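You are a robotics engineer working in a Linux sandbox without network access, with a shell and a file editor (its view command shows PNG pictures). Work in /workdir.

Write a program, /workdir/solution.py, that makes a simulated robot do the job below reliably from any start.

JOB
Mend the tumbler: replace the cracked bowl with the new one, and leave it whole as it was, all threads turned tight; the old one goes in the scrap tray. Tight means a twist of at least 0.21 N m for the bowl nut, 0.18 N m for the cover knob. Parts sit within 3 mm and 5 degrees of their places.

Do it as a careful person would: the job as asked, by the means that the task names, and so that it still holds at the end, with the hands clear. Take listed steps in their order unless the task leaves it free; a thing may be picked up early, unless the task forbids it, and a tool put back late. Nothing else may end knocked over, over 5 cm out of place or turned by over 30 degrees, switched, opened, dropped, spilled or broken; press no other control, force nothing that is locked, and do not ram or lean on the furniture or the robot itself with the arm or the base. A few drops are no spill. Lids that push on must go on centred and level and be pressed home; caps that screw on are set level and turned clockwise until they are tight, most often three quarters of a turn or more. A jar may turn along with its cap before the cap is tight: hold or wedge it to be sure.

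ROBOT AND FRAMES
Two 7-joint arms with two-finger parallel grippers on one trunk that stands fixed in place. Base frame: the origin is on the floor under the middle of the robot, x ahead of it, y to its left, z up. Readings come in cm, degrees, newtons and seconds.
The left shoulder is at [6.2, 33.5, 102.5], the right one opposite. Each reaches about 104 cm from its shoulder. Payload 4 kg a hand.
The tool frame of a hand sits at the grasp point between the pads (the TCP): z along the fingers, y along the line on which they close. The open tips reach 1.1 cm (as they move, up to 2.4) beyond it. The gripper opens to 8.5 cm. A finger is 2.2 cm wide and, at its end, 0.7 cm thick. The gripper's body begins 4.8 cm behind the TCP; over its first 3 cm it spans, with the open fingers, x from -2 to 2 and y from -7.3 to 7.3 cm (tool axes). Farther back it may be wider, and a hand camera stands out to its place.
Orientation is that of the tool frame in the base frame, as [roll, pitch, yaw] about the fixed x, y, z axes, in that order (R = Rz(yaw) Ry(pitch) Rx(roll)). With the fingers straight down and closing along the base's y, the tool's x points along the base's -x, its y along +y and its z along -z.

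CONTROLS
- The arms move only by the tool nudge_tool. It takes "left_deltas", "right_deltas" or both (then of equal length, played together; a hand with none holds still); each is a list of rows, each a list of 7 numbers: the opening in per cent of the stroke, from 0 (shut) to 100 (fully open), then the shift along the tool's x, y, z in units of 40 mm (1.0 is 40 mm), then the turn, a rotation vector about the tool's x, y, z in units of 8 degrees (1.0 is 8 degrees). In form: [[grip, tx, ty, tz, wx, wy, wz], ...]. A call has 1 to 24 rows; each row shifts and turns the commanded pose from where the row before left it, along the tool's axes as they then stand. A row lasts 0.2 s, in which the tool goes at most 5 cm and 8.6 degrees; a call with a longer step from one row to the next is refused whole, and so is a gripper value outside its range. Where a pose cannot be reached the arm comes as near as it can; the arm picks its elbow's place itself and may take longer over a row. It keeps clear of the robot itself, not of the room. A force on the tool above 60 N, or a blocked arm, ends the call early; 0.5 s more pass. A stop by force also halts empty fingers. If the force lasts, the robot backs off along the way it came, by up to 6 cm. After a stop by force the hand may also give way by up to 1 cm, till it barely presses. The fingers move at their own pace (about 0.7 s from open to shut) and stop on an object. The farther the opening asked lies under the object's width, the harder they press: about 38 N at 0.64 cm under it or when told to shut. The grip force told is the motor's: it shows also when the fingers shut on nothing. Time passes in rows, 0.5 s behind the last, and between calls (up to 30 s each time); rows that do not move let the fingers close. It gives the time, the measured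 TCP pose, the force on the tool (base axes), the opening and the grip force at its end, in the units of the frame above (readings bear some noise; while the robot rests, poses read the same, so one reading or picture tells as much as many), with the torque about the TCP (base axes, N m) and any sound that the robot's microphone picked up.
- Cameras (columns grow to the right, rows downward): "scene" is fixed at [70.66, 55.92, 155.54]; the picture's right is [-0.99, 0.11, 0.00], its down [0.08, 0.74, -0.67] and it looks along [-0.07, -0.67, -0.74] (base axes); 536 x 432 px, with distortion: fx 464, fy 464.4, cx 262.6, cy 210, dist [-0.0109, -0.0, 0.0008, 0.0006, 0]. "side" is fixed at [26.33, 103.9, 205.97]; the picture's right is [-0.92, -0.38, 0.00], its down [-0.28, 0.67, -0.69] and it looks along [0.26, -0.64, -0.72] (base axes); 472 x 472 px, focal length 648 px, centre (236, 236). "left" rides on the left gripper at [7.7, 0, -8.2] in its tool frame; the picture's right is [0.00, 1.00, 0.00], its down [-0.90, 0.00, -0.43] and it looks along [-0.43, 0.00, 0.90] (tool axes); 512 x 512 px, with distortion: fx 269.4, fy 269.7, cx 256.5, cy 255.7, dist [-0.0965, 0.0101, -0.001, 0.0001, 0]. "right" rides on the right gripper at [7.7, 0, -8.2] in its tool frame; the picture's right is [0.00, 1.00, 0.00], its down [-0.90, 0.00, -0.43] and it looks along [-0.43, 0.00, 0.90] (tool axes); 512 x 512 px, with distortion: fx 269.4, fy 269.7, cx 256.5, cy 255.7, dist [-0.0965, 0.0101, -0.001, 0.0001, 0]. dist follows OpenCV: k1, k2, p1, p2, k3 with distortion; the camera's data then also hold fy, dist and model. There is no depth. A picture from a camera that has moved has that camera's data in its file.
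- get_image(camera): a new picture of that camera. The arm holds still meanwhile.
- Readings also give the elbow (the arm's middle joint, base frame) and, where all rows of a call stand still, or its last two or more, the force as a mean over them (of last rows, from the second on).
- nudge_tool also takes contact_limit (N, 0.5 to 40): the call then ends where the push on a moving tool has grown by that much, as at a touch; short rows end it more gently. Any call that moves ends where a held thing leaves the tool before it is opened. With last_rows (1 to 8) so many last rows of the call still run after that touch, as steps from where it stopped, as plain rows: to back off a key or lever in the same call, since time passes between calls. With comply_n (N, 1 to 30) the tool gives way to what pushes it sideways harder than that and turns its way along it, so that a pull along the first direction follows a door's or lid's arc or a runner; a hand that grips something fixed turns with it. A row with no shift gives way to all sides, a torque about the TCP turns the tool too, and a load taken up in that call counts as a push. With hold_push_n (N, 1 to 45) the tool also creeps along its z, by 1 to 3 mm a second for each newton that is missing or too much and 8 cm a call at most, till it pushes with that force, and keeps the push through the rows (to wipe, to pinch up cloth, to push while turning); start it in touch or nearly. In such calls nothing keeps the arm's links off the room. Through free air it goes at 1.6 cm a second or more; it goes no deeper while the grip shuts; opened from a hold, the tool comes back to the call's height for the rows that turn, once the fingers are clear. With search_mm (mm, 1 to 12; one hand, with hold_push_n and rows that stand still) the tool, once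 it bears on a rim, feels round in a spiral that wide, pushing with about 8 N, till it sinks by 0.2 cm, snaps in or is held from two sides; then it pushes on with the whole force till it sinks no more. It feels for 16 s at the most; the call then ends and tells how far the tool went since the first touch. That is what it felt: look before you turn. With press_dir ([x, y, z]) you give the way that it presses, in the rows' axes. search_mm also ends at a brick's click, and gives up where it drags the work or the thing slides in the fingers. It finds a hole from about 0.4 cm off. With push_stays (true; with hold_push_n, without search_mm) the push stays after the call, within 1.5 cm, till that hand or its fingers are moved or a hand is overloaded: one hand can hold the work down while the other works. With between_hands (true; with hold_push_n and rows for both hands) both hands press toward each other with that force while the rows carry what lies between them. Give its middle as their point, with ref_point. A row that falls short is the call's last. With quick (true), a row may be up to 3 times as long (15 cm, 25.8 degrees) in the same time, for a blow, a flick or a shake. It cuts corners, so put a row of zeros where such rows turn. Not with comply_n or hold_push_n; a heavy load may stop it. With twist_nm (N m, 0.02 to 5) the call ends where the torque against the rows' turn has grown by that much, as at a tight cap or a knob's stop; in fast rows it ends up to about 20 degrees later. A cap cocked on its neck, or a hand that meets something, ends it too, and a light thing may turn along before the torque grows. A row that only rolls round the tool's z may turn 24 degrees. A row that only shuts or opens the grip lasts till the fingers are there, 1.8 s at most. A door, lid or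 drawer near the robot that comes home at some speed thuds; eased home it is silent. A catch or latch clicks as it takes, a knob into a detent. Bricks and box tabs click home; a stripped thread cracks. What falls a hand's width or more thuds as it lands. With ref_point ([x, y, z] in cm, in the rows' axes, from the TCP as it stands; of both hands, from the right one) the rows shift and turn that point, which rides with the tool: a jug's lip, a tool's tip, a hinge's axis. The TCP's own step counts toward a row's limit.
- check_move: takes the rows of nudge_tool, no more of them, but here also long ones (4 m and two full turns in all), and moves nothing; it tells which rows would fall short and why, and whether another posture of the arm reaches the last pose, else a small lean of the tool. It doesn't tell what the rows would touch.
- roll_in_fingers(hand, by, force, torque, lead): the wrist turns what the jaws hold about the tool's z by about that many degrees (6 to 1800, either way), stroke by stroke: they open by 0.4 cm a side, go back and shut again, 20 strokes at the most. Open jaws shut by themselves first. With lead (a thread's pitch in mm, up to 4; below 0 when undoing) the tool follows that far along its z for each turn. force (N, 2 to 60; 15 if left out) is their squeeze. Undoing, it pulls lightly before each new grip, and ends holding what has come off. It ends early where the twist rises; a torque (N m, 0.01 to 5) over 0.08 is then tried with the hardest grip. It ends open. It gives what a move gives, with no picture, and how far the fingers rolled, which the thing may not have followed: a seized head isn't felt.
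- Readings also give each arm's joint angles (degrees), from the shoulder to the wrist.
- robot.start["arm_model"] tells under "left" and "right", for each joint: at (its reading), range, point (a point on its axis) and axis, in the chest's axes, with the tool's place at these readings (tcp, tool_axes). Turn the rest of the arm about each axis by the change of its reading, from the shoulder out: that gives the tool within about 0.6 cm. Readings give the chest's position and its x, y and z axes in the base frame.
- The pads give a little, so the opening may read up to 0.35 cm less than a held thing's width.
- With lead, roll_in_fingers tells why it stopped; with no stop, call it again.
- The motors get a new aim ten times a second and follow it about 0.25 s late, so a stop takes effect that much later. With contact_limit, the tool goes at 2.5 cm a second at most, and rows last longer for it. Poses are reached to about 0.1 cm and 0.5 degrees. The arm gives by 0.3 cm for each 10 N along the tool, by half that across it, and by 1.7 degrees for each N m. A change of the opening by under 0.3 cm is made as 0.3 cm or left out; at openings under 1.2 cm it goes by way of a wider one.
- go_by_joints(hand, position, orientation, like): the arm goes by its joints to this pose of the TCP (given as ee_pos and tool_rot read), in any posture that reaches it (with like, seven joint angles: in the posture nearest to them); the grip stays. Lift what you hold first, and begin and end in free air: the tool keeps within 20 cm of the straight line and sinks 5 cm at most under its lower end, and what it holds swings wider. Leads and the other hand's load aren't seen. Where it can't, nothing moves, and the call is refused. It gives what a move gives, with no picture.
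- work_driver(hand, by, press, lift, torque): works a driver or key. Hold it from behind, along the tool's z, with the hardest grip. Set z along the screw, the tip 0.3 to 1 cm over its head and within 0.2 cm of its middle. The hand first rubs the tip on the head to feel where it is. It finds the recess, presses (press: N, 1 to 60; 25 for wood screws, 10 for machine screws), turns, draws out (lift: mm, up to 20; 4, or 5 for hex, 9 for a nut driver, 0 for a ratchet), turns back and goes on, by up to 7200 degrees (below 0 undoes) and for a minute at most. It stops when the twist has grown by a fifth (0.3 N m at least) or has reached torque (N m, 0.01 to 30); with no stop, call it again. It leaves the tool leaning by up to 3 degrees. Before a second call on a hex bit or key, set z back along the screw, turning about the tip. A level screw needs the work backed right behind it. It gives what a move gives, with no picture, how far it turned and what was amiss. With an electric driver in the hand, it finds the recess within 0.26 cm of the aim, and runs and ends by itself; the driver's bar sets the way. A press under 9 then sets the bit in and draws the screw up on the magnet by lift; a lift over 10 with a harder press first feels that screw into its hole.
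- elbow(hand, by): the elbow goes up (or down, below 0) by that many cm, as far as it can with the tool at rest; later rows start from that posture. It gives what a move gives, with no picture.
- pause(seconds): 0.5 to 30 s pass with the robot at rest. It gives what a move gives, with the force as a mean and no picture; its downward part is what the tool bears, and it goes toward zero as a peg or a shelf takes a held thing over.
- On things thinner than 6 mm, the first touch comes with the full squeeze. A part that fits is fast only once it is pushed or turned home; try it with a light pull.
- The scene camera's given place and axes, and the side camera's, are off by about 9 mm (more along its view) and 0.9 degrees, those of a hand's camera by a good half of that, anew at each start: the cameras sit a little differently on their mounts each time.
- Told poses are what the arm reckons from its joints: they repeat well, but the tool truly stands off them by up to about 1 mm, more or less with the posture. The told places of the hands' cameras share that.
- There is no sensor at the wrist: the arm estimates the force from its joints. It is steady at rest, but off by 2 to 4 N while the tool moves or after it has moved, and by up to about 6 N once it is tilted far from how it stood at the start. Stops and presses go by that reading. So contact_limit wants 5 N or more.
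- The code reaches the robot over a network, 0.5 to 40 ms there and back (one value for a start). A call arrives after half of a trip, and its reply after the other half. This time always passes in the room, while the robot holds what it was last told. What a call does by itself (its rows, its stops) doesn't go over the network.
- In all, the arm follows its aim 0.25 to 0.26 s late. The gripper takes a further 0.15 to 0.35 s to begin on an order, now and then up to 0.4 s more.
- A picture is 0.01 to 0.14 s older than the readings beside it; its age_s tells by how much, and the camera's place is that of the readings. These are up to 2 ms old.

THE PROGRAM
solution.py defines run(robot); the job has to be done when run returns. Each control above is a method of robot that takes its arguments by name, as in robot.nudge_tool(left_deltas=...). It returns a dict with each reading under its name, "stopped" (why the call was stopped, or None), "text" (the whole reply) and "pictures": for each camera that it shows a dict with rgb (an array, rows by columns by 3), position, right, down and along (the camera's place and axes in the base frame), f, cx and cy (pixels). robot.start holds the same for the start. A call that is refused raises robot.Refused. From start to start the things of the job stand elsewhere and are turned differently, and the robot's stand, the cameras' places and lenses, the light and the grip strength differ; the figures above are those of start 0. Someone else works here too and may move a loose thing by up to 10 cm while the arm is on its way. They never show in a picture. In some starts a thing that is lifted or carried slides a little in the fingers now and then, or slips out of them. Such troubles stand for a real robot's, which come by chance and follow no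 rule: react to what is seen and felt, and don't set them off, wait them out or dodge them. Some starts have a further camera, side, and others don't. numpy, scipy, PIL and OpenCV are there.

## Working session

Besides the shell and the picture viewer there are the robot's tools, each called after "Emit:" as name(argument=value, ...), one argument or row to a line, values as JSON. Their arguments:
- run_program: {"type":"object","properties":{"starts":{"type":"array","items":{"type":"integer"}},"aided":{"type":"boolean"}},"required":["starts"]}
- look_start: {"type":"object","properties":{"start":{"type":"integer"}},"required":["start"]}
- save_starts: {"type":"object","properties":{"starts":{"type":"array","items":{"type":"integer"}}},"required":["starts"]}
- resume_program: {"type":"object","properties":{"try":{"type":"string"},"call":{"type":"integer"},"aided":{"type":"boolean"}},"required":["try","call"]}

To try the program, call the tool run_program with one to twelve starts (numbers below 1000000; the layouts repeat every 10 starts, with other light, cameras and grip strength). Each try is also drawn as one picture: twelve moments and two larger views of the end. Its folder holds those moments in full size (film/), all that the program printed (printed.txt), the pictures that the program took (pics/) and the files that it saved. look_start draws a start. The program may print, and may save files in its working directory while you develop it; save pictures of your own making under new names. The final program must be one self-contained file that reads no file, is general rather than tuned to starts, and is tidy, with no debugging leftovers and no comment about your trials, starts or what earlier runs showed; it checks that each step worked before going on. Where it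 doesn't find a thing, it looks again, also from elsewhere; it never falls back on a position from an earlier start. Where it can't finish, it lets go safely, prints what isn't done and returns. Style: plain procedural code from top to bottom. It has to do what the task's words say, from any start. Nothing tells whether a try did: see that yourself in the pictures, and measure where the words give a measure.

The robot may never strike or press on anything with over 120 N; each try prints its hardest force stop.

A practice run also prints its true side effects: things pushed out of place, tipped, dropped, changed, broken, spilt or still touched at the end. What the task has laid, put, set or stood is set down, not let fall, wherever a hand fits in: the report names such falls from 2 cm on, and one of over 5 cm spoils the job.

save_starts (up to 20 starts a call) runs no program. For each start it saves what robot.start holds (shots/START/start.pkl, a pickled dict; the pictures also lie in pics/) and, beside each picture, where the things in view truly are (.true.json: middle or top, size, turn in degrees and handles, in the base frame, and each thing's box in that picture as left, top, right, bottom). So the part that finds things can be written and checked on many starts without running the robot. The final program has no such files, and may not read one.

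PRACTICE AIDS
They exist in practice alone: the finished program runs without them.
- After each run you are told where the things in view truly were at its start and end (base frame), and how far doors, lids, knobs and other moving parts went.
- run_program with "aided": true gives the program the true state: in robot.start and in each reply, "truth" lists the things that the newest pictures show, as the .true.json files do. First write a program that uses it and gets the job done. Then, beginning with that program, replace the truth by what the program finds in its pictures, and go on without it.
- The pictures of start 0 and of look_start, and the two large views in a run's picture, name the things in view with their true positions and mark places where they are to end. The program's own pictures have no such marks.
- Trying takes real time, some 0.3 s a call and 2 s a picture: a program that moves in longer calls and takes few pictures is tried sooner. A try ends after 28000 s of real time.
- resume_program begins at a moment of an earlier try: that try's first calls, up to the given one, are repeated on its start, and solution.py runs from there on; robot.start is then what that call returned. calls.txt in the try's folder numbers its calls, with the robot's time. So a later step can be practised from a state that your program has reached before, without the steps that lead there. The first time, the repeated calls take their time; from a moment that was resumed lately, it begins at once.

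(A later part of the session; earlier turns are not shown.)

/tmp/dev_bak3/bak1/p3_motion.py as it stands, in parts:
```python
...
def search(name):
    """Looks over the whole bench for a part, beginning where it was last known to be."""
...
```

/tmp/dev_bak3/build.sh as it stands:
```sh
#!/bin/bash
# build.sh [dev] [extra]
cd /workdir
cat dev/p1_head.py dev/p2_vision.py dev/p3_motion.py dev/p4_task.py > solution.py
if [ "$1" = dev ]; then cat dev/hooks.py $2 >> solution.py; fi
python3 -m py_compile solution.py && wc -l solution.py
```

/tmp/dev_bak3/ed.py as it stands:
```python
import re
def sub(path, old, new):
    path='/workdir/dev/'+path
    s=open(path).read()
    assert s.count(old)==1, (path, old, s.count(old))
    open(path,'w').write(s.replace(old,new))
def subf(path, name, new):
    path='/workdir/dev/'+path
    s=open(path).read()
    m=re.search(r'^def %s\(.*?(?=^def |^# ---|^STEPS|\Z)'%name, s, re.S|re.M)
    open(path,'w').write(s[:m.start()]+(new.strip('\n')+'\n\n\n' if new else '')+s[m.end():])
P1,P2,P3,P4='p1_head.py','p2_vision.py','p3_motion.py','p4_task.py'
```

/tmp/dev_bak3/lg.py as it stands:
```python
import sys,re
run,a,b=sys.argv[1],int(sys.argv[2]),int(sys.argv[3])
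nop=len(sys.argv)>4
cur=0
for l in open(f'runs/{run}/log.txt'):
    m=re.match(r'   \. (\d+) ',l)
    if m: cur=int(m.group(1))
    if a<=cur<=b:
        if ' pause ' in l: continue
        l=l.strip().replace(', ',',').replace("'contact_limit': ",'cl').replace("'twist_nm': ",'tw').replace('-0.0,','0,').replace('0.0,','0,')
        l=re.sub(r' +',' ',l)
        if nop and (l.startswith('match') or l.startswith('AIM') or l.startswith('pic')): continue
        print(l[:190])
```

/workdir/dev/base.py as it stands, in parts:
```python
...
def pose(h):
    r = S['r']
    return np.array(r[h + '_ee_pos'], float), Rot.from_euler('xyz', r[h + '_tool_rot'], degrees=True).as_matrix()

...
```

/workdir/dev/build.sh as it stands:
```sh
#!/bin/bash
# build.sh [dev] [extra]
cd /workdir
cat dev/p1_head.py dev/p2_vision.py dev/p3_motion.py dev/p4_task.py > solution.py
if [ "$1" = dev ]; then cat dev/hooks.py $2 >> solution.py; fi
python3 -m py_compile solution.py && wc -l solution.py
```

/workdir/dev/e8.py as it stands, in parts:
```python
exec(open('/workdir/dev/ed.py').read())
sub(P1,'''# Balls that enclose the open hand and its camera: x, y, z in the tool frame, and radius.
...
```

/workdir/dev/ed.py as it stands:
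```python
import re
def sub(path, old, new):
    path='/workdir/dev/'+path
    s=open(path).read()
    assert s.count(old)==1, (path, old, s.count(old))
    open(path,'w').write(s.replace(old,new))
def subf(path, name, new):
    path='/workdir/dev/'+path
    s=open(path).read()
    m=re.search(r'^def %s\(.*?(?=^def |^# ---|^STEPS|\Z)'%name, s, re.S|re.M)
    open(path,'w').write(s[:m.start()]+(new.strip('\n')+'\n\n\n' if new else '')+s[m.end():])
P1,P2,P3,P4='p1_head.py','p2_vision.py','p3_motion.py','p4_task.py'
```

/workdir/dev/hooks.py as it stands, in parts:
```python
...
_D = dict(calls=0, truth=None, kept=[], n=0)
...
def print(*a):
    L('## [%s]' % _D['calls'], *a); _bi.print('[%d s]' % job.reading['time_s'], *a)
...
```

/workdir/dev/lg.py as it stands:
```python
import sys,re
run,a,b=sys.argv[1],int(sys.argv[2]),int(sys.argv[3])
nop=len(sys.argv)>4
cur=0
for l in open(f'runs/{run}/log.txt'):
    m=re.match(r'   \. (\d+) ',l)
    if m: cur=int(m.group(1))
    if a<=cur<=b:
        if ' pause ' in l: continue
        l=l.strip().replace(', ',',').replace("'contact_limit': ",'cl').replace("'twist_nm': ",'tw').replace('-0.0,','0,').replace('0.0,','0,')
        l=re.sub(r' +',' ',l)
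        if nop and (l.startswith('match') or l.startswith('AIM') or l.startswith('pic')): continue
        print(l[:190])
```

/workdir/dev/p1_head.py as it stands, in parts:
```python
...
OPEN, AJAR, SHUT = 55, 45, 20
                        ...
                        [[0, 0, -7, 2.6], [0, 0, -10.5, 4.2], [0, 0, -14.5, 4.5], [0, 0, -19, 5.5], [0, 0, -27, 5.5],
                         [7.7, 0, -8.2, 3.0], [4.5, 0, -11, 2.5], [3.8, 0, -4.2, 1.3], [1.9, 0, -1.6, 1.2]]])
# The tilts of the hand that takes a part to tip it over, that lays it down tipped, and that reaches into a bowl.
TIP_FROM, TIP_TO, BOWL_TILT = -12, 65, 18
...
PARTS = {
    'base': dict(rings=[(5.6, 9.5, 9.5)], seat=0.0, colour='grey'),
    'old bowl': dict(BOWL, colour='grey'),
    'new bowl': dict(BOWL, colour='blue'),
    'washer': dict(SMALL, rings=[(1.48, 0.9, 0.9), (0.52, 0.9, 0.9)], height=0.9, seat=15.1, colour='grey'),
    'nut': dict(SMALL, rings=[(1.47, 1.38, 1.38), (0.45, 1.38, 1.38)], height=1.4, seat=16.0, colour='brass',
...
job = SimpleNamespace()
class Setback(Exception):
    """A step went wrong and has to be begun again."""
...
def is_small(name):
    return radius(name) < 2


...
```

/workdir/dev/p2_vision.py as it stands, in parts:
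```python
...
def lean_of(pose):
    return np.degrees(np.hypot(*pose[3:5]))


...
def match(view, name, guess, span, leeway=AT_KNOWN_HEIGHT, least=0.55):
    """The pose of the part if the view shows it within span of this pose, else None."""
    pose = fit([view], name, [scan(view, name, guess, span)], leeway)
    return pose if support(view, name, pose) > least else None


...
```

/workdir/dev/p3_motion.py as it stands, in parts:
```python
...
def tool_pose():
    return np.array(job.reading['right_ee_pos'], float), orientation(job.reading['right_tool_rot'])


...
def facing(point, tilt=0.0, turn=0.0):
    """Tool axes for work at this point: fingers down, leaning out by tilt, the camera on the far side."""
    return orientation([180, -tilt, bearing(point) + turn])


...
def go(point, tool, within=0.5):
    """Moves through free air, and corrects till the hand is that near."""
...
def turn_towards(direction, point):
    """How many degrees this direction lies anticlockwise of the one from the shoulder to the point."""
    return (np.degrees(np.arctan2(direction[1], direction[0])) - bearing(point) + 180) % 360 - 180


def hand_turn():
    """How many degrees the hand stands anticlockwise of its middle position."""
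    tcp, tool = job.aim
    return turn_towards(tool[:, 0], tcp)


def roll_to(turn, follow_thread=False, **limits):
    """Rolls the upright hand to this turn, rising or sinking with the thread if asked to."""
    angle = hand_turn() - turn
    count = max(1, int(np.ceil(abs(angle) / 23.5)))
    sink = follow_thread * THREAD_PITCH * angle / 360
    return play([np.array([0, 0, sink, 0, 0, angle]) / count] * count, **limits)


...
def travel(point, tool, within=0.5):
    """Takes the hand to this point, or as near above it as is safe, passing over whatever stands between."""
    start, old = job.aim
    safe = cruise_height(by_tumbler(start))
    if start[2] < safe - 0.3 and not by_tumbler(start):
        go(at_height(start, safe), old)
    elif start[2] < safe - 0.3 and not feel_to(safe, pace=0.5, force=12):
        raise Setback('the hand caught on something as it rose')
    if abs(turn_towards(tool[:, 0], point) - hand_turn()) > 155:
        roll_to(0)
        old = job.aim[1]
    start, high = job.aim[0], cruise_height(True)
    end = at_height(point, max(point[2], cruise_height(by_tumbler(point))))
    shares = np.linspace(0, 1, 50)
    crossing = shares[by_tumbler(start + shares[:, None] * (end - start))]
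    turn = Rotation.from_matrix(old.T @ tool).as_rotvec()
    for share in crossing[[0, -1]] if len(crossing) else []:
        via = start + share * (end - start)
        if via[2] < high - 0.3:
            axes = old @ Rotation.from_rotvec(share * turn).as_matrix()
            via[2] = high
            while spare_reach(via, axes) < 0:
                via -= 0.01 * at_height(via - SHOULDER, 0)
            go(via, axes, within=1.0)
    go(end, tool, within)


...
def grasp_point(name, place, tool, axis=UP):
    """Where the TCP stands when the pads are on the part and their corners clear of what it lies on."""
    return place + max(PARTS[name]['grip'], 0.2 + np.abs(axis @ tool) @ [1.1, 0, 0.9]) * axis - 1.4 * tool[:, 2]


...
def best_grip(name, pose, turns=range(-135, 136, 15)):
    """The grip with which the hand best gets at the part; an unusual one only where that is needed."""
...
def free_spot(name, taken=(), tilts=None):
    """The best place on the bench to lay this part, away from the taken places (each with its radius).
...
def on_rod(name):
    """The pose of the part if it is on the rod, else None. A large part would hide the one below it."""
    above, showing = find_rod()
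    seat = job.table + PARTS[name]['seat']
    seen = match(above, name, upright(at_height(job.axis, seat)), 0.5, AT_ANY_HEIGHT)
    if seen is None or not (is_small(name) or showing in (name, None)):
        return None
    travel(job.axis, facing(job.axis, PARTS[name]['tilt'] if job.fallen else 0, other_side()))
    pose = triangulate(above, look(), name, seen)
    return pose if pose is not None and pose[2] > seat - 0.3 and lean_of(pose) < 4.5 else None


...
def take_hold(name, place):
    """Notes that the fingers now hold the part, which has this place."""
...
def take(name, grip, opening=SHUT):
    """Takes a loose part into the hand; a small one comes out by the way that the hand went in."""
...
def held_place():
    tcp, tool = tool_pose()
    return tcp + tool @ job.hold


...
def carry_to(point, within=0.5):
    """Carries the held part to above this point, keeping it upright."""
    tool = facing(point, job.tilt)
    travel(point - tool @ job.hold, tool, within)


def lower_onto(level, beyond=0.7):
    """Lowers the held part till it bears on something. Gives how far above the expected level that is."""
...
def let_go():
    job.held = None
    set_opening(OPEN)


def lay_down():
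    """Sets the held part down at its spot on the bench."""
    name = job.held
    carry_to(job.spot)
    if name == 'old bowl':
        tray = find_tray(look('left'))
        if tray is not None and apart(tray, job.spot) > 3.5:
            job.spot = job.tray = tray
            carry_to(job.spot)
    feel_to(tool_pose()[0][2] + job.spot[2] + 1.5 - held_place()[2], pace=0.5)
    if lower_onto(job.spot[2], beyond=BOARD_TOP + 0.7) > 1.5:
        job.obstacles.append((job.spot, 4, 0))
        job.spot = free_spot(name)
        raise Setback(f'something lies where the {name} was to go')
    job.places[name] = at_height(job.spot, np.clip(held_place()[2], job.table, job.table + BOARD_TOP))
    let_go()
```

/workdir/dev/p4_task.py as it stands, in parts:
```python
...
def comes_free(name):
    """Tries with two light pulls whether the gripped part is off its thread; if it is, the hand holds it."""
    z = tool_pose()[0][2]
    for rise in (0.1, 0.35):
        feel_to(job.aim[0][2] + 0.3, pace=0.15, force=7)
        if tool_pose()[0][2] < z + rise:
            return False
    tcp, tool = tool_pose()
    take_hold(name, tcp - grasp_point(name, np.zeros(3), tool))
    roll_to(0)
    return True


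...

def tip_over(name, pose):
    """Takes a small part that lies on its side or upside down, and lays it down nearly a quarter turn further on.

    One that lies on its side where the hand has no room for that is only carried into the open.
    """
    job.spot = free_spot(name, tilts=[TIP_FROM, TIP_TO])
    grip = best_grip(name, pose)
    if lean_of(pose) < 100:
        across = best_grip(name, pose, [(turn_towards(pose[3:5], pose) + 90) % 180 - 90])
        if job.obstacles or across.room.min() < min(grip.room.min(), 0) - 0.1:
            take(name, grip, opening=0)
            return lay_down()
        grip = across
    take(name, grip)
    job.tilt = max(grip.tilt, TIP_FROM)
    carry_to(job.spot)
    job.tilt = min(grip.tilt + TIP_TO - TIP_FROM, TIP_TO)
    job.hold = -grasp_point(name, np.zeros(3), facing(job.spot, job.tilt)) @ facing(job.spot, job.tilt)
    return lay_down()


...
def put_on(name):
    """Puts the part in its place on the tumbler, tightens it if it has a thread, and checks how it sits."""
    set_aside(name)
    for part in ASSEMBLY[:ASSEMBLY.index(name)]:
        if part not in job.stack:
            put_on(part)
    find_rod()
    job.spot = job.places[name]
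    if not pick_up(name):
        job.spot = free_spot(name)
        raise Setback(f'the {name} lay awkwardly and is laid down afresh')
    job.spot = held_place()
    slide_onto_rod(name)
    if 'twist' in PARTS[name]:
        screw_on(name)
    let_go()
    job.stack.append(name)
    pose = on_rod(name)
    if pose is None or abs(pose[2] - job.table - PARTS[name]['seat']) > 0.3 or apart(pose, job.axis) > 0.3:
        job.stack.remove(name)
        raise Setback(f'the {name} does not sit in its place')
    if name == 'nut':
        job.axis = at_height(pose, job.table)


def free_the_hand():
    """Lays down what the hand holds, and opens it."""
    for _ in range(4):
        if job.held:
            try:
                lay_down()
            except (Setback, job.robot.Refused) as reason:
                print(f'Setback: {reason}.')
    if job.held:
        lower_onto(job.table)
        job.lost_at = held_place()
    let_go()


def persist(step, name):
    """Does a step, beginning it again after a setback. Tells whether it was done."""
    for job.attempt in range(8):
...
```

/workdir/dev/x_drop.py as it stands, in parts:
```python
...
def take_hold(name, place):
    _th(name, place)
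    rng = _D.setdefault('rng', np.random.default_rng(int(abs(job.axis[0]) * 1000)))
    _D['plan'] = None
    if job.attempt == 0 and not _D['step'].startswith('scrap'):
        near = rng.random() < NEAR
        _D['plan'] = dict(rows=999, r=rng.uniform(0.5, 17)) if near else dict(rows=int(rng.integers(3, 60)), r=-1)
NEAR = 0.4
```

View /workdir/v/a.png

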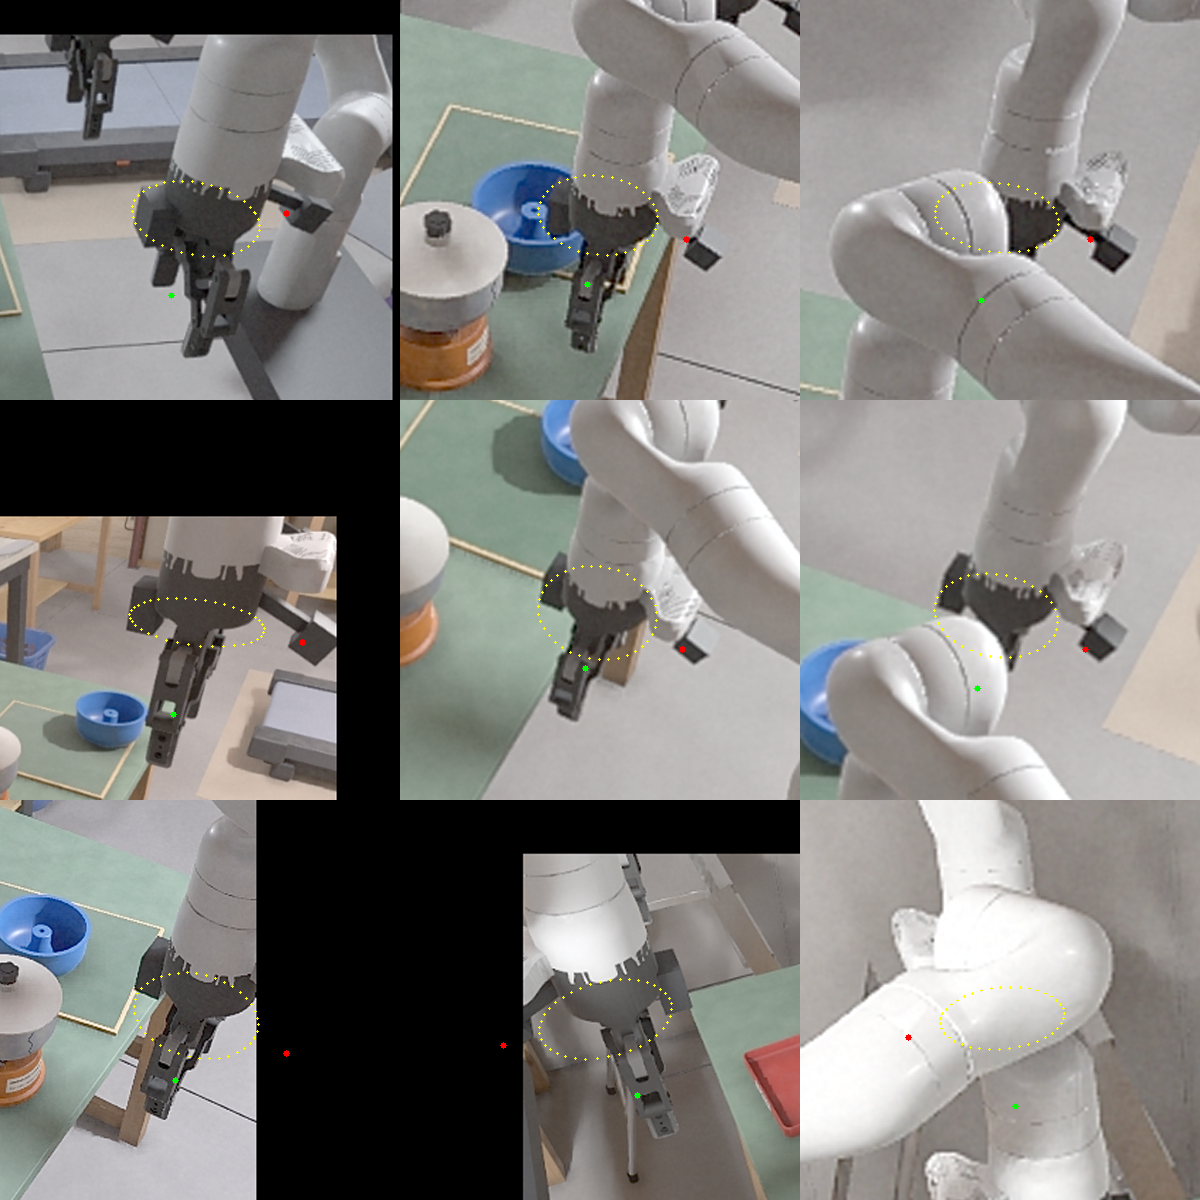

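```bash
cd /workdir && cat > /tmp/e.py <<'E'
exec(open('dev/ed.py').read())
sub(P1,'''                         [7.7, 0, -8.2, 3.0], [4.5, 0, -11, 2.5], [3.8, 0, -4.2, 1.3], [1.9, 0, -1.6, 1.2]]])''',
'''                         [-4, 0, -10, 2.5], [6, 2.5, -14, 3], [6, -2.5, -14, 3], [8.5, 0, -8.5, 2.8],
                         [3.8, 0, -4.2, 1.3], [1.9, 0, -1.6, 1.2]]])''')
subf(P4,'tip_over','''def tip_over(name, pose):
    """Takes a small part that lies on its side or upside down, and lays it down nearly a quarter turn further on.

    One that lies on its side where the hand has no room for that is only carried into the open.
    """
    job.spot = free_spot(name, tilts=[TIP_FROM, TIP_TO])
    grip = rolling = best_grip(name, pose)
    if lean_of(pose) < 100:
        rolling = best_grip(name, pose, [(turn_towards(pose[3:5], pose) + 90) % 180 - 90])
    has_room = rolling is grip or (not job.obstacles and rolling.room.min() > min(grip.room.min(), 0) - 0.1)
    take(name, rolling if has_room else grip, SHUT if has_room else 0)
    tipped = min(job.tilt + TIP_TO - TIP_FROM, TIP_TO)
    job.tilt = max(job.tilt, TIP_FROM)
    carry_to(job.spot)
    if has_room:
        job.tilt = tipped
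        job.hold = -grasp_point(name, np.zeros(3), facing(job.spot, tipped)) @ facing(job.spot, tipped)
    lay_down()
''')
sub(P3,'''        job.obstacles.append((job.spot, 4, 0))
        job.spot = free_spot(name)
        raise Setback(f'something lies''','''        raise Setback(f'something lies''')
subf(P4,'free_the_hand','''def free_the_hand():
    """Lays down what the hand holds, at another spot if need be, and opens it."""
    for attempt in range(4):
        try:
            if job.held and attempt:
                job.obstacles.append((job.spot, 4, 0))
                job.spot = free_spot(job.held)
            if job.held:
                lay_down()
        except (Setback, job.robot.Refused) as reason:
            print(f'Setback: {reason}.')
    if job.held:
        lower_onto(job.table)
        job.lost_at = held_place()
    let_go()
''')
E
python3 /tmp/e.py; cat > /tmp/a.py <<'E'
import re,os,numpy as np
on,off=[],[]
for run in sorted(os.listdir('runs')):
    f=f'runs/{run}/log.txt'
    if run<'012' or not os.path.exists(f): continue
    for l in open(f):
        if l.startswith('STEP'): m=re.search(r'table (\S+)',l); tb=float(m.group(1))
        m=re.match(r'  TRI washer \[\s*(\S+)\s+(\S+)\s+(\S+) ',l)
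        if m and float(m.group(3))>87:
            e=re.search(r'err \[\s*(\S+)\s+(\S+)\s+(\S+?)\s*\]',l)
            (on if e and abs(float(e.group(3)))<1 else off).append(round(float(m.group(3))-tb-15.1,2))
print(sorted(on)); print(sorted(off))
E
python3 /tmp/a.py; python3 dev/t19.py | cut -c1-220 | sed 's/np.float64//g' | head -12
```

```text
[-0.29, -0.18, -0.15, -0.14, -0.13, -0.12, -0.09, -0.07, -0.03, -0.02, 0.01, 0.01, 0.03, 0.03, 0.07, 0.17]
[-0.79, -0.74, -0.71, -0.7, -0.7, -0.68, -0.67, -0.66, -0.64, -0.63, -0.63, -0.63, -0.62, -0.62, -0.62, -0.61, -0.6, -0.6, -0.59, -0.59, -0.59, -0.58, -0.57, -0.57, -0.56, -0.55, -0.55, -0.55, -0.55, -0.54, -0.53, -0.52, -0.52, -0.52, -0.51, -0.51, -0.5, -0.47, -0.46, -0.43]
012_start22 {'new bowl': (25, 0, (6.9)), 'knob': (0, 120, (0.8)), 'cover': (8, 0, (10.9)), 'nut': (0, 0, (5.6)), 'washer': (0, 0, (1.3))} 1s
     r8.6 a14 t36 75 room -2.2   | r8.5 a293 t-24 -90 room -1.4   | r8.7 a308 t-24 -90 room -1.0   | r11.5 a310 t-12 -105 room -0.3   | r9.2 a10 t36 75 room -2.1   | r13.9 a358 t36 60 room -1.3  
012_start33 {'new bowl': (25, 0, (9.6)), 'knob': (0, 0, (3.8)), 'cover': (8, 0, (5.7)), 'nut': (0, 0, (3.3)), 'washer': (0, 0, (2.9))} 1s
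     r12.5 a48 t36 -60 room -1.4   | r10.5 a336 t36 60 room -1.8 cover [  1.2 -52.8] | r13.1 a30 t36 -60 room -1.8   | r8.8 a315 t36 75 room -2.5 cover [  1.2 -52.8]
012_start35 {'new bowl': (25, 0, (7.8)), 'knob': (0, 0, (4.0)), 'cover': (8, 0, (4.8)), 'nut': (0, 0, (2.1)), 'washer': (0, 0, (1.3))} 1s
     r8.8 a82 t-24 90 room -0.9   | r11.7 a32 t36 -60 room -1.8   | r9.1 a131 t-24 105 room -0.2   | r11.0 a341 t-24 -120 room -1.8  
012_start36 {'new bowl': (25, 0, (8.5)), 'knob': (0, 0, (3.0)), 'cover': (8, 0, (6.2)), 'nut': (0, 0, (1.6)), 'washer': (0, 0, (18.9))} 1s
     r12.5 a41 t36 -60 room -1.8   | r13.3 a5 t36 60 room -1.8   | r13.8 a353 t36 60 room -1.0   | r12.5 a14 t36 60 room -1.8   | r8.7 a221 t-24 -135 room -0.7  
013_start36 {'new bowl': (25, 0, (8.6)), 'knob': (0, 0, (4.7)), 'cover': (8, 0, (6.3)), 'nut': (0, 0, (1.4)), 'washer': (0, 0, (18.9))} 1s
     r8.6 a258 t-24 -105 room -0.7   | r8.9 a334 t36 75 room -2.1   | r8.9 a302 t-24 -105 room -1.1   | r11.6 a347 t36 60 room -1.8   | r9.8 a93 t-24 105 room -0.3   | r9.7 a319 t36 75 room -1.4   | r10.1 a44 t-24 120 ro
013_start39 {'new bowl': (25, 0, (7.0)), 'knob': (0, 60, (1.1)), 'cover': (8, 0, (4.0)), 'nut': (0, 0, (4.1)), 'washer': (0, 0, (1.6))} 0s
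     r9.3 a305 t-24 -105 room -1.1   | r13.0 a15 t36 60 room -1.8   | r10.5 a3 t36 60 room -2.0   | r12.1 a28 t36 -60 room -1.8   | r9.2 a339 t36 75 room -1.8   | r8.8 a311 t-24 -105 room -1.3  
```

```bash
cd /workdir && cat > /tmp/e.py <<'E'
exec(open('dev/ed.py').read())
sub(P3,"pose[2] > seat - 0.3 and","pose[2] > seat - 0.4 and")
sub(P4,"abs(pose[2] - job.table - PARTS[name]['seat']) > 0.3 or","pose[2] > job.table + PARTS[name]['seat'] + 0.35 or")
sub('x_drop.py','''    if job.attempt == 0 and not _D['step'].startswith('scrap'):
        near = rng.random() < NEAR
        _D['plan'] = dict(rows=999, r=rng.uniform(0.5, 17)) if near else dict(rows=int(rng.integers(3, 60)), r=-1)
''','''    if job.attempt == 0 and not _D['step'].startswith('scrap') and rng.random() < (0.8 if _D['step'].startswith('put') else 0.35):
        if is_small(name) or _D['step'] == 'put_on cover':
            _D['plan'] = dict(rows=999, r=rng.uniform(7, 17))
''')
E
python3 /tmp/e.py; dev/build.sh dev dev/x_drop.py
```

```text
1419 solution.py
```

Emit:
run_program(
  starts=[41,42,43,44],
  aided=true,
)

```text
start 41: the program ran to its end; ended at 1060 s after 553 calls; force stops 0; side effects: none; picture: runs/021_start41/film.png
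truly, at the start (base frame, cm): vibratory tumbler base middle [70.2, -12.1, 84.3], turned -34.0 degrees; new bowl middle [58.8, -52.4, 78.4], turned 60.0 degrees; tumbler cover middle [70.2, -12.1, 91.7], turned -34.0 degrees; cover knob middle [70.2, -12.1, 94.4], turned -34.0 degrees; cracked bowl middle [70.2, -12.1, 87.0], turned -34.0 degrees; scrap tray top [70.6, 15.6, 74.4], turned -86.0 degrees; tumbler parts board middle [68.2, -42.8, 74.4], turned -88.0 degrees
truly, at the end (base frame, cm): vibratory tumbler base middle [66.0, -14.8, 84.3], turned 7.0 degrees; new bowl middle [65.9, -14.8, 87.0], turned 96.0 degrees; spacer washer middle [66.0, -14.9, 89.5], turned 120.0 degrees; tumbler cover middle [68.6, -32.5, 76.7], turned 3.0 degrees; bowl nut middle [66.0, -14.8, 90.7], turned 64.0 degrees; cover knob middle [57.2, -68.1, 74.9], turned 159.0 degrees; cracked bowl middle [70.5, 15.5, 77.9], turned 27.0 degrees; scrap tray top [70.6, 15.6, 74.4], turned -86.0 degrees; tumbler parts board middle [68.2, -42.8, 74.4], turned -88.0 degrees
[169 s] Setback: the hand caught on something as it rose.
[170 s] Setback: the hand caught on something as it rose.
[174 s] Setback: the knob slipped out of the fingers.
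[549 s] Setback: the washer slipped out of the fingers.
[795 s] The nut is tight: 0.32 N m.
[820 s] Setback: the cover slipped out of the fingers.
[853 s] Setback: the fingers did not close on the cover.
[886 s] Setback: the fingers did not close on the cover.
[920 s] Setback: the fingers did not close on the cover.
[958 s] Setback: the fingers did not close on the cover.
[990 s] Setback: the fingers did not close on the cover.
[1024 s] Setback: the fingers did not close on the cover.
[1056 s] Setback: the fingers did not close on the cover.
[1056 s] Not done: put on the cover; screw the knob tight; check that the cracked bowl is still in the tray.

start 42: the program ran to its end; ended at 1253 s after 558 calls; force stops 0; side effects: none; picture: runs/021_start42/film.png
truly, at the start (base frame, cm): vibratory tumbler base middle [66.4, -14.6, 84.3], turned -105.0 degrees; new bowl middle [73.7, -40.2, 78.4], turned 81.0 degrees; tumbler cover middle [66.4, -14.6, 91.7], turned -105.0 degrees; cover knob middle [66.4, -14.6, 94.4], turned -105.0 degrees; cracked bowl middle [66.4, -14.6, 87.0], turned -105.0 degrees; scrap tray top [71.1, 11.3, 74.4], turned -77.0 degrees
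truly, at the end (base frame, cm): vibratory tumbler base middle [66.4, -14.6, 84.3], turned -105.0 degrees; new bowl middle [66.5, -14.5, 87.0], turned 113.0 degrees; spacer washer middle [66.4, -14.5, 89.5], turned -105.0 degrees; tumbler cover middle [75.5, -26.7, 75.8], turned -117.0 degrees; bowl nut middle [66.4, -14.6, 90.7], turned 39.0 degrees; cover knob middle [60.9, -34.0, 75.8], turned -91.0 degrees; cracked bowl middle [71.3, 11.5, 77.9], turned -87.0 degrees; scrap tray top [71.1, 11.3, 74.4], turned -77.0 degrees; tumbler parts board middle [72.9, -42.8, 74.4], turned -81.0 degrees
[347 s] Setback: the nut slipped out of the fingers.
[713 s] The nut is tight: 0.29 N m.
[738 s] Setback: the cover slipped out of the fingers.
[785 s] Setback: the fingers did not close on the cover.
[876 s] Setback: the fingers did not close on the cover.
[976 s] Setback: the fingers did not close on the cover.
[1039 s] Setback: the fingers did not close on the cover.
[1085 s] Setback: the fingers did not close on the cover.
[1180 s] Setback: the fingers did not close on the cover.
[1241 s] Setback: the fingers did not close on the cover.
[1241 s] Not done: put on the cover; screw the knob tight; check that the cracked bowl is still in the tray.

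start 43: the program ran to its end; ended at 1079 s after 554 calls; force stops 0; side effects: none; picture: runs/021_start43/film.png
truly, at the start (base frame, cm): vibratory tumbler base middle [69.8, -11.2, 84.3], turned -93.0 degrees; new bowl middle [59.2, -40.2, 78.4], turned 66.0 degrees; tumbler cover middle [69.8, -11.2, 91.7], turned -93.0 degrees; cover knob middle [69.8, -11.2, 94.4], turned -93.0 degrees; cracked bowl middle [69.8, -11.2, 87.0], turned -93.0 degrees; scrap tray top [64.3, 13.8, 74.4], turned -86.0 degrees; scrap tray middle [64.3, 13.8, 75.3], turned -86.0 degrees
truly, at the end (base frame, cm): vibratory tumbler base middle [69.8, -11.2, 84.3], turned -93.0 degrees; new bowl middle [70.0, -11.2, 87.0], turned 92.0 degrees; spacer washer middle [69.8, -11.1, 89.5], turned -93.0 degrees; tumbler cover middle [74.6, -32.4, 76.7], turned 139.0 degrees; bowl nut middle [69.8, -11.2, 90.7], turned -40.0 degrees; cover knob middle [53.3, -68.8, 74.9], turned -115.0 degrees; cracked bowl middle [64.3, 13.6, 77.9], turned -74.0 degrees; scrap tray top [64.3, 13.8, 74.4], turned -86.0 degrees; tumbler parts board middle [67.9, -38.3, 74.4], turned -85.0 degrees
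[173 s] Setback: the knob slipped out of the fingers.
[309 s] Setback: the knob is nowhere to be seen.
[828 s] The nut is tight: 0.27 N m.
[854 s] Setback: the cover slipped out of the fingers.
[886 s] Setback: the fingers did not close on the cover.
[919 s] Setback: the fingers did not close on the cover.
[942 s] Setback: the arm fell short of its aim.
[977 s] Setback: the fingers did not close on the cover.
[1009 s] Setback: the fingers did not close on the cover.
[1042 s] Setback: the fingers did not close on the cover.
[1075 s] Setback: the fingers did not close on the cover.
[1075 s] Not done: put on the cover; screw the knob tight; check that the cracked bowl is still in the tray.

start 44: the program ran to its end; ended at 1202 s after 607 calls; force stops 0; side effects: none; picture: runs/021_start44/film.png
truly, at the start (base frame, cm): vibratory tumbler base middle [62.0, -6.5, 84.3], turned -57.0 degrees; new bowl middle [58.9, -31.7, 78.4], turned -91.0 degrees; tumbler cover middle [62.0, -6.5, 91.7], turned -57.0 degrees; cover knob middle [62.0, -6.5, 94.4], turned -57.0 degrees; cracked bowl middle [62.0, -6.5, 87.0], turned -57.0 degrees; scrap tray top [63.6, 16.8, 74.4], turned -98.0 degrees
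truly, at the end (base frame, cm): vibratory tumbler base middle [62.0, -6.5, 84.3], turned -57.0 degrees; new bowl middle [62.1, -6.5, 87.0], turned -68.0 degrees; spacer washer middle [62.1, -6.6, 89.5], turned 82.0 degrees; tumbler cover middle [70.6, -28.6, 76.9], turned 143.0 degrees; bowl nut middle [62.0, -6.5, 90.7], turned 120.0 degrees; cover knob middle [73.7, -29.7, 75.8], turned 1.0 degrees; cracked bowl middle [63.8, 17.1, 77.9], turned -41.0 degrees; scrap tray top [63.6, 16.8, 74.4], turned -98.0 degrees; tumbler parts board middle [69.7, -38.4, 74.4], turned -89.0 degrees
[370 s] Setback: the washer slipped out of the fingers.
[412 s] Setback: the new bowl stood too near the washer and had to be moved.
[600 s] Setback: the washer slipped out of the fingers.
[719 s] Setback: the nut slipped out of the fingers.
[927 s] The nut is tight: 0.25 N m.
[955 s] Setback: the cover slipped out of the fingers.
[988 s] Setback: the fingers did not close on the cover.
[1023 s] Setback: the fingers did not close on the cover.
[1059 s] Setback: the fingers did not close on the cover.
[1091 s] Setback: the fingers did not close on the cover.
[1125 s] Setback: the fingers did not close on the cover.
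[1162 s] Setback: the fingers did not close on the cover.
[1197 s] Setback: the fingers did not close on the cover.
[1197 s] Not done: put on the cover; screw the knob tight; check that the cracked bowl is still in the tray.
```

```bash
cd /workdir; for r in runs/021*; do echo $r; grep -h "DROP" $r/log.txt | cut -c1-110; done
```

```text
runs/021_start41
DROP knob at [ -2.5 -10.9  21.7] r 11.2 w 1.66 -> [([-4.2, -2.7, 20.8], 0)]
DROP washer at [  2.6 -11.   21.7] r 11.3 w 1.76 -> [([2.6, -11.4, 0.4], 0)]
DROP cover at [ 1.2 -8.2 21.7] r 8.3 w 1.66 -> [([2.8, -17.6, 2.7], 178)]
runs/021_start42
DROP nut at [ -1.  -11.2  21.7] r 11.2 w 1.76 -> [([-9.7, -14.9, 0.8], 0)]
DROP cover at [ 3.3 -4.5 21.7] r 5.5 w 1.63 -> [([9.0, -12.1, 2.0], 177)]
runs/021_start43
DROP knob at [ -3.5 -15.9  21.7] r 16.3 w 1.73 -> [([-3.9, -17.2, 2.3], 90)]
DROP cover at [ 1.7 -5.4 21.7] r 5.6 w 1.68 -> [([4.8, -21.2, 2.6], 180)]
runs/021_start44
DROP washer at [ -0.7 -10.9  21.7] r 10.9 w 1.76 -> [([-1.0, -12.0, 0.3], 0)]
DROP washer at [-0.9 -8.4 21.7] r 8.5 w 1.64 -> [([-2.2, -15.0, 0.3], 0)]
DROP nut at [-0.6 -8.1 21.7] r 8.1 w 1.64 -> [([-1.0, -10.3, 0.6], 0)]
DROP cover at [ 2.1 -8.2 21.7] r 8.5 w 1.67 -> [([8.5, -22.0, 2.8], 172)]
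```

```bash
cd /workdir && python3 dev/lg.py 021_start41 17 80 x | cut -c1-150 | grep -v 'g45' | tail -42; cat runs/021_start41/printed.txt | tail -5; grep -c . runs/021_start41/calls.txt
```

```text
. 24 n x3 g55 [7.15,0.07,0,0,0,-0.0] t51 p[70.07,-12.02,98.32] r[-179.7,0.2,18.6] F[-1.1,0.6,-1.3] T0.18 w4.74
TRI knob [ 70.177 -12.128 93.493 -0. 0. -0.323] sup 1.00 0.87 err [-0.02 -0.03 -0.01] axis [ 70.207 -12.136] base [ 70.2 -12.1 74. 0. ]
. 26 n x1 g55 [0.09,0.15,0.12,-0.3,0.2,0.14] t52 p[70.21,-12.11,98.12] r[-179.7,0.1,18.5] F[-2.1,2.0,0.4] T0.19 w4.74
. 27 n x5 g55 [0,0,2.15,0,0,0.0] {cl7} t54 p[70.17,-12.1,95.99] r[-179.7,0.2,18.5] F[0.5,2.1,1.8] T0.26 w4.74
. 30 n x1 g20 [0,0,0,0,0,0.0] t59 p[70.2,-12.14,95.97] r[-179.8,0,-131.7] F[-1.5,1.5,-0.4] T0.02 w2.94
. 31 n x13 g20 [0,0,-0.06,0,0,-300.0] t65 p[70.19,-12.14,96.02] r[180,0.1,168.5] F[-0.7,2.5,1.3] T-0.03 w2.94
. 34 n x1 g20 [0,0,0,0,0,0.0] t73 p[70.2,-12.14,95.99] r[-179.8,0.1,-131.7] F[-2.5,1.9,-1.1] T0.08 w2.94
. 35 n x13 g20 [0,0,-0.06,0,0,-300.0] t78 p[70.21,-12.16,96.03] r[-179.8,0.2,168.8] F[-1.0,1.6,2.1] T0.03 w2.94
. 38 n x1 g20 [0,0,0,0,0,0.0] t86 p[70.23,-12.12,95.93] r[-179.7,0.1,-131.7] F[-0.3,0.5,-1.3] T0.11 w3.01
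. 39 n x13 g20 [0,0,-0.06,0,0,-300.0] t92 p[70.25,-12.16,95.98] r[-179.8,0.2,168.6] F[2.5,1.3,-2.8] T0.12 w3.01
. 42 n x1 g20 [0,0,0,0,0,0.0] t100 p[70.19,-12.15,95.94] r[-179.7,0.1,-131.6] F[0.3,1.8,-1.2] T0.13 w2.91
. 43 n x13 g20 [0,0,-0.06,0,0,-300.0] t106 p[70.18,-12.15,95.98] r[-179.7,0,168.6] F[-0.4,2.1,-0.1] T0.16 w2.91
. 47 n x1 g20 [0,0,0,0,0,0.0] t115 p[70.21,-12.16,96.3] r[179.8,-0.2,-131.5] F[-1.0,1.3,-0.4] T0.12 w3.01
. 48 n x13 g20 [0,0,-0.06,0,0,-300.0] t120 p[70.18,-12.16,96.37] r[-179.9,0.1,168.5] F[-2.0,1.5,-0.5] T0.04 w3.01
. 51 n x1 g20 [0,0,0,0,0,0.0] t128 p[70.23,-12.11,96.28] r[179.9,0,-131.3] F[0.5,2.2,-0.8] T0.26 w3.01
. 52 n x13 g20 [0,0,-0.06,0,0,-300.0] t134 p[70.25,-12.17,96.33] r[-179.9,0.1,168.7] F[-2.9,1.4,-1.9] T0.08 w3.01
. 55 n x1 g20 [0,0,0,0,0,0.0] t142 p[70.2,-12.13,96.28] r[180,-0.2,-131.6] F[-1.4,0,-1.4] T0.15 w2.94
. 56 n x13 g20 [0,0,-0.06,0,0,-300.0] t148 p[70.21,-12.16,96.36] r[-179.9,0.1,168.4] F[-0.4,1.8,-0.6] T0.06 w2.91
. 57 n x2 g20 [0,0,-0.3,0,0,0.0] {cl7} t148 p[70.21,-12.16,96.36] r[-179.9,0.1,168.4] F[-0.3,1.8,-6.4] T0.09 w2.91
. 61 n x1 g20 [0,0,0,0,0,0.0] t157 p[70.2,-12.17,96.36] r[179.9,0,-131.6] F[-0.3,1.0,-0.5] T0.19 w2.94
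. 62 n x13 g20 [0,0,-0.06,0,0,-300.0] t163 p[70.2,-12.12,96.37] r[179.9,0,169.0] F[-0.6,1.6,1.3] T0.06 w2.94
. 63 n x2 g20 [0,0,-0.3,0,0,0.0] {cl7} t164 p[70.18,-12.1,96.51] r[-180,0,168.7] F[-0.8,1.9,-1.2] T0.03 w2.94
. 64 n x2 g20 [0,0,-0.3,0,0,0.0] {cl7} t165 p[70.2,-12.11,96.84] r[-180,0,168.6] F[-1.3,0.7,-1.5] T0.07 w2.94
. 65 n x7 g20 [0,0,0,0,0,150.0] t168 p[70.22,-12.13,96.9] r[-179.8,0.3,18.4] F[-1.0,1.6,-2.9] T0.03 w2.91
. 66 n x3 g20 [0,0,-1.1,0,0,0.0] {cl12} t169 p[70.23,-12.13,96.9] r[-179.8,0.6,18.5] F[-2.1,1.8,-6.0] T0.06 w2.91 STOP stopped in row 3 (right hand): 
## [66] Setback: the hand caught on something as it rose.
. 67 n x3 g20 [-0.01,0,-1.35,0,0,0.0] {cl12} t170 p[70.24,-12.12,96.91] r[-179.8,0.9,18.6] F[-1.5,1.7,-16.0] T0.07 w2.91
## [67] Setback: the hand caught on something as it rose.
DROP knob at [ -2.5 -10.9 21.7] r 11.2 w 1.66 -> [([-4.2,-2.7,20.8],0)]
. 70 n x6 g20 [-7.18,15.09,0.02,-0.07,0.45,14.26] t175 p[67.17,-25.69,98.23] r[180,0,6.7] F[-0.7,2.6,0.4] T0.09 w1.66 STOP emulated
## [70] Setback: the knob slipped out of the fingers.
. 71 n x1 g55 [0,0,0,0,0,0.0] t176 p[67.17,-25.69,98.24] r[180,0,6.7] F[-0.8,2.4,0.5] T0.09 w4.67
. 72 n x4 g55 [0,0,-1.72,0,0,0.0] {cl12} t177 p[67.13,-25.76,100.02] r[180,0,6.7] F[-0.4,1.3,-0.2] T0.05 w4.67
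. 73 n x5 g55 [-5.47,0.84,-12.87,-1.17,19.98,6.63] t179 p[59.84,-27.02,112.04] r[179.8,-20.2,0.0] F[-1.1,0.3,0.7] T0.09 w4.74
. 74 go_by_joints t181 p[41.95,-22.99,124.01] r[-179.7,-40.2,-0.2] F[-1.9,1.3,0.2] T0.01 w4.67
. 76 go_by_joints t184 p[60.01,-26.96,111.95] r[-180,-19.9,-0.1] F[-1.8,1.8,-0.6] T0.26 w4.67
SIGHT new bowl pic 11 [ 59.16 -52.39 75.19 0. 0. 0. ] sup 0.95 err [0.36 0.01 0.29]
TRAY [70.6 15.4 74.398] err [ 0. -0.2 -0. ]
. 77 n x8 g55 [6.66,-5.29,13.2,10.17,-18.13,-57.95] t187 p[66.4,-18.16,100.02] r[179.8,0,58.8] F[-0.5,1.3,1.1] T0.07 w4.74
SIGHT cover pic 12 [ 66.03 -14.73 89.97 0. -0. 0. ] sup 0.83 err [0.03 0.07 0.07]
. 79 n x2 g55 [-4.4,-2.31,0,0,0,1.04] t189 p[62.02,-20.75,100.05] r[179.8,-0.1,57.6] F[-0.5,1.5,-1.8] T0.12 w4.74
SIGHT cover pic 13 [ 65.98 -14.75 89.93 0. -0. 0. ] sup 0.81 err [-0.02 0.05 0.03]
[958 s] Setback: the fingers did not close on the cover.
[990 s] Setback: the fingers did not close on the cover.
[1024 s] Setback: the fingers did not close on the cover.
[1056 s] Setback: the fingers did not close on the cover.
[1056 s] Not done: put on the cover; screw the knob tight; check that the cracked bowl is still in the tray.
553
```

```bash
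cd /workdir && cat > /tmp/e.py <<'E'
exec(open('dev/ed.py').read())
sub(P4,'''    take_hold(name, tcp - grasp_point(name, np.zeros(3), tool))
    roll_to(0)
''','''    take_hold(name, tcp - grasp_point(name, np.zeros(3), tool))
''')
sub(P3,"- hand_turn()) > 155:","- hand_turn()) > 100:")
sub(P3,'''        raise Setback('the hand caught on something as it rose')
''','''        let_down()
        raise Setback('the hand caught on something as it rose')
''')
sub(P3,'''def lay_down():''','''def let_down():
    """Lowers what the hand holds onto whatever is under it, and lets go."""
    job.aim = tool_pose()
    if job.held:
        lower_onto(job.table)
        job.fallen, job.lost_at = job.held, held_place()
    let_go()


def lay_down():''')
sub(P4,'''    if job.held:
        lower_onto(job.table)
        job.lost_at = held_place()
    let_go()
''','''    let_down()
''')
E
python3 /tmp/e.py; python3 dev/lg.py 021_start43 66 175 x | grep -v '^\. ' | cut -c1-130
```

```text
DROP knob at [ -3.5 -15.9 21.7] r 16.3 w 1.73 -> [([-3.9,-17.2,2.3],90)]
## [69] Setback: the knob slipped out of the fingers.
SIGHT new bowl pic 11 [ 59.24 -40.07 75.11 0. 0. 0. ] sup 0.99 err [0.04 0.13 0.21]
TRAY [64.6 13.8 74.463] err [0.3 0. 0.06]
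SIGHT cover pic 12 [ 69.83 -11.18 90.03 0. -0. 0. ] sup 0.95 err [0.03 0.02 0.13]
TRI knob None true [ 65.9 -28.4 74.6] ttilt 90.0 axis [ 69.833 -11.206] base [ 69.8 -11.2 74. 0. ]
SIGHT knob pic 14 [ 65.91 -28.5 74.96 -0.53 -1.48 0. ] sup 0.02 err [ 0.01 -0.1 0.36] ttilt 90.0
SIGHT knob pic 15 [ 65.92 -28.47 74.96 -0.53 -1.48 0. ] sup 0.05 err [ 0.02 -0.07 0.36] ttilt 90.0
LOWER knob onto 74.06 above -0.23
SIGHT knob pic 16 [ 56.54 -63.32 75.09 0. 0. 0.66] sup 0.67 err [0.54 0.08 1.09] ttilt 180.0
TRI knob None true [ 56. -63.4 74. ] ttilt 180.0 axis [ 69.833 -11.206] base [ 69.8 -11.2 74. 0. ]
SIGHT knob pic 18 [ 55.5 -63.42 78.96 -0. -0. 3.6 ] sup 0.83 err [-0.5 -0.02 4.96] ttilt 180.0
SIGHT knob pic 19 [ 56.2 -63.08 78.43 0. -0. 4.14] sup 0.63 err [0.2 0.32 4.43] ttilt 180.0
TRI knob None true [ 56. -63.4 74. ] ttilt 180.0 axis [ 69.833 -11.206] base [ 69.8 -11.2 74. 0. ]
SIGHT knob pic 21 [ 55.99 -63.31 74.15 -0. 0. 3.55] sup 0.91 err [-0.01 0.09 0.15] ttilt 180.0
SIGHT knob pic 22 [ 55.95 -63.34 73.74 0. -0. 3.75] sup 0.87 err [-0.05 0.06 -0.26] ttilt 180.0
TRI knob None true [ 53.7 -67.9 74. ] ttilt 180.0 axis [ 69.833 -11.206] base [ 69.8 -11.2 74. 0. ]
SIGHT knob pic 24 [ 54.77 -68.23 75.66 0. 0. 1.69] sup 0.74 err [1.47 0.57 1.66] ttilt 180.0
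SIGHT knob pic 25 [ 54.11 -68.42 74.65 0. -0. 2.31] sup 0.70 err [0.81 0.38 0.65] ttilt 180.0
TRI knob None true [ 53.3 -68.8 74. ] ttilt 180.0 axis [ 69.833 -11.206] base [ 69.8 -11.2 74. 0. ]
SIGHT knob pic 27 None true [ 53.3 -68.8 74. ] ttilt 180.0
SIGHT knob pic 28 None true [ 53.3 -68.8 74. ] ttilt 180.0
SIGHT knob pic 29 None true [ 53.3 -68.8 74. ] ttilt 180.0
SIGHT knob pic 30 None true [ 53.3 -68.8 74. ] ttilt 180.0
SIGHT knob pic 31 [72.92 -3.43 74.06 -0.92 -1.27 0. ] sup 0.23 err [19.62 65.37 0.06] ttilt 180.0
SIGHT knob pic 32 [69.54 1.54 74.06 0.84 -1.33 0. ] sup 0.06 err [16.24 70.34 0.06] ttilt 180.0
SIGHT knob pic 33 [65.31 1.57 74.06 1.06 -1.16 0. ] sup 0.01 err [12.01 70.37 0.06] ttilt 180.0
SIGHT knob pic 34 [ 51.62 -19.99 74.06 -1.52 0.4 0. ] sup 0.50 err [-1.68 48.81 0.06] ttilt 180.0
SIGHT knob pic 35 None true [ 53.3 -68.8 74. ] ttilt 180.0
## [144] Setback: the knob is nowhere to be seen.
STEP set_aside cover call 144 t 309.1 cpu 48 j3 56 axis [ 69.833 -11.206 74.063] table 74.06307274837879 mount [ 7.583 -0.029 -8.1
SIGHT new bowl pic 36 [ 59.21 -40.09 75.07 0. 0. 0. ] sup 0.99 err [0.01 0.11 0.17]
TRAY [64.4 13.6 74.463] err [ 0.1 -0.2 0.06]
SIGHT cover pic 37 [ 69.82 -11.18 90.05 0. -0. 0. ] sup 0.98 err [0.02 0.02 0.15]
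TRI cover [ 69.878 -11.177 90.057 0.011 -0.001 0. ] sup 0.92 0.93 err [0.08 0.02 0.16] axis [ 69.833 -11.206] base [ 69.8 -11.2 74
LOWER cover onto 74.96 above -0.00
STEP set_aside nut call 161 t 342.6 cpu 50 j3 24 axis [ 69.833 -11.206 74.063] table 74.06307274837879 mount [ 7.583 -0.029 -8.144
SIGHT new bowl pic 39 [ 59.22 -40.12 75.13 0. 0. 0. ] sup 0.99 err [0.02 0.08 0.23]
TRAY [64.4 13.6 74.463] err [ 0.1 -0.2 0.06]
SIGHT old bowl pic 40 [ 69.83 -11.18 83.57 0. 0. 0. ] sup 0.92 err [0.03 0.02 0.07]
TRI nut [ 69.816 -11.197 90.026 0. 0. 0. ] sup 0.86 0.88 err [0.02 0. 0.03] axis [ 69.833 -11.206] base [ 69.8 -11.2 74. 0. ]
```

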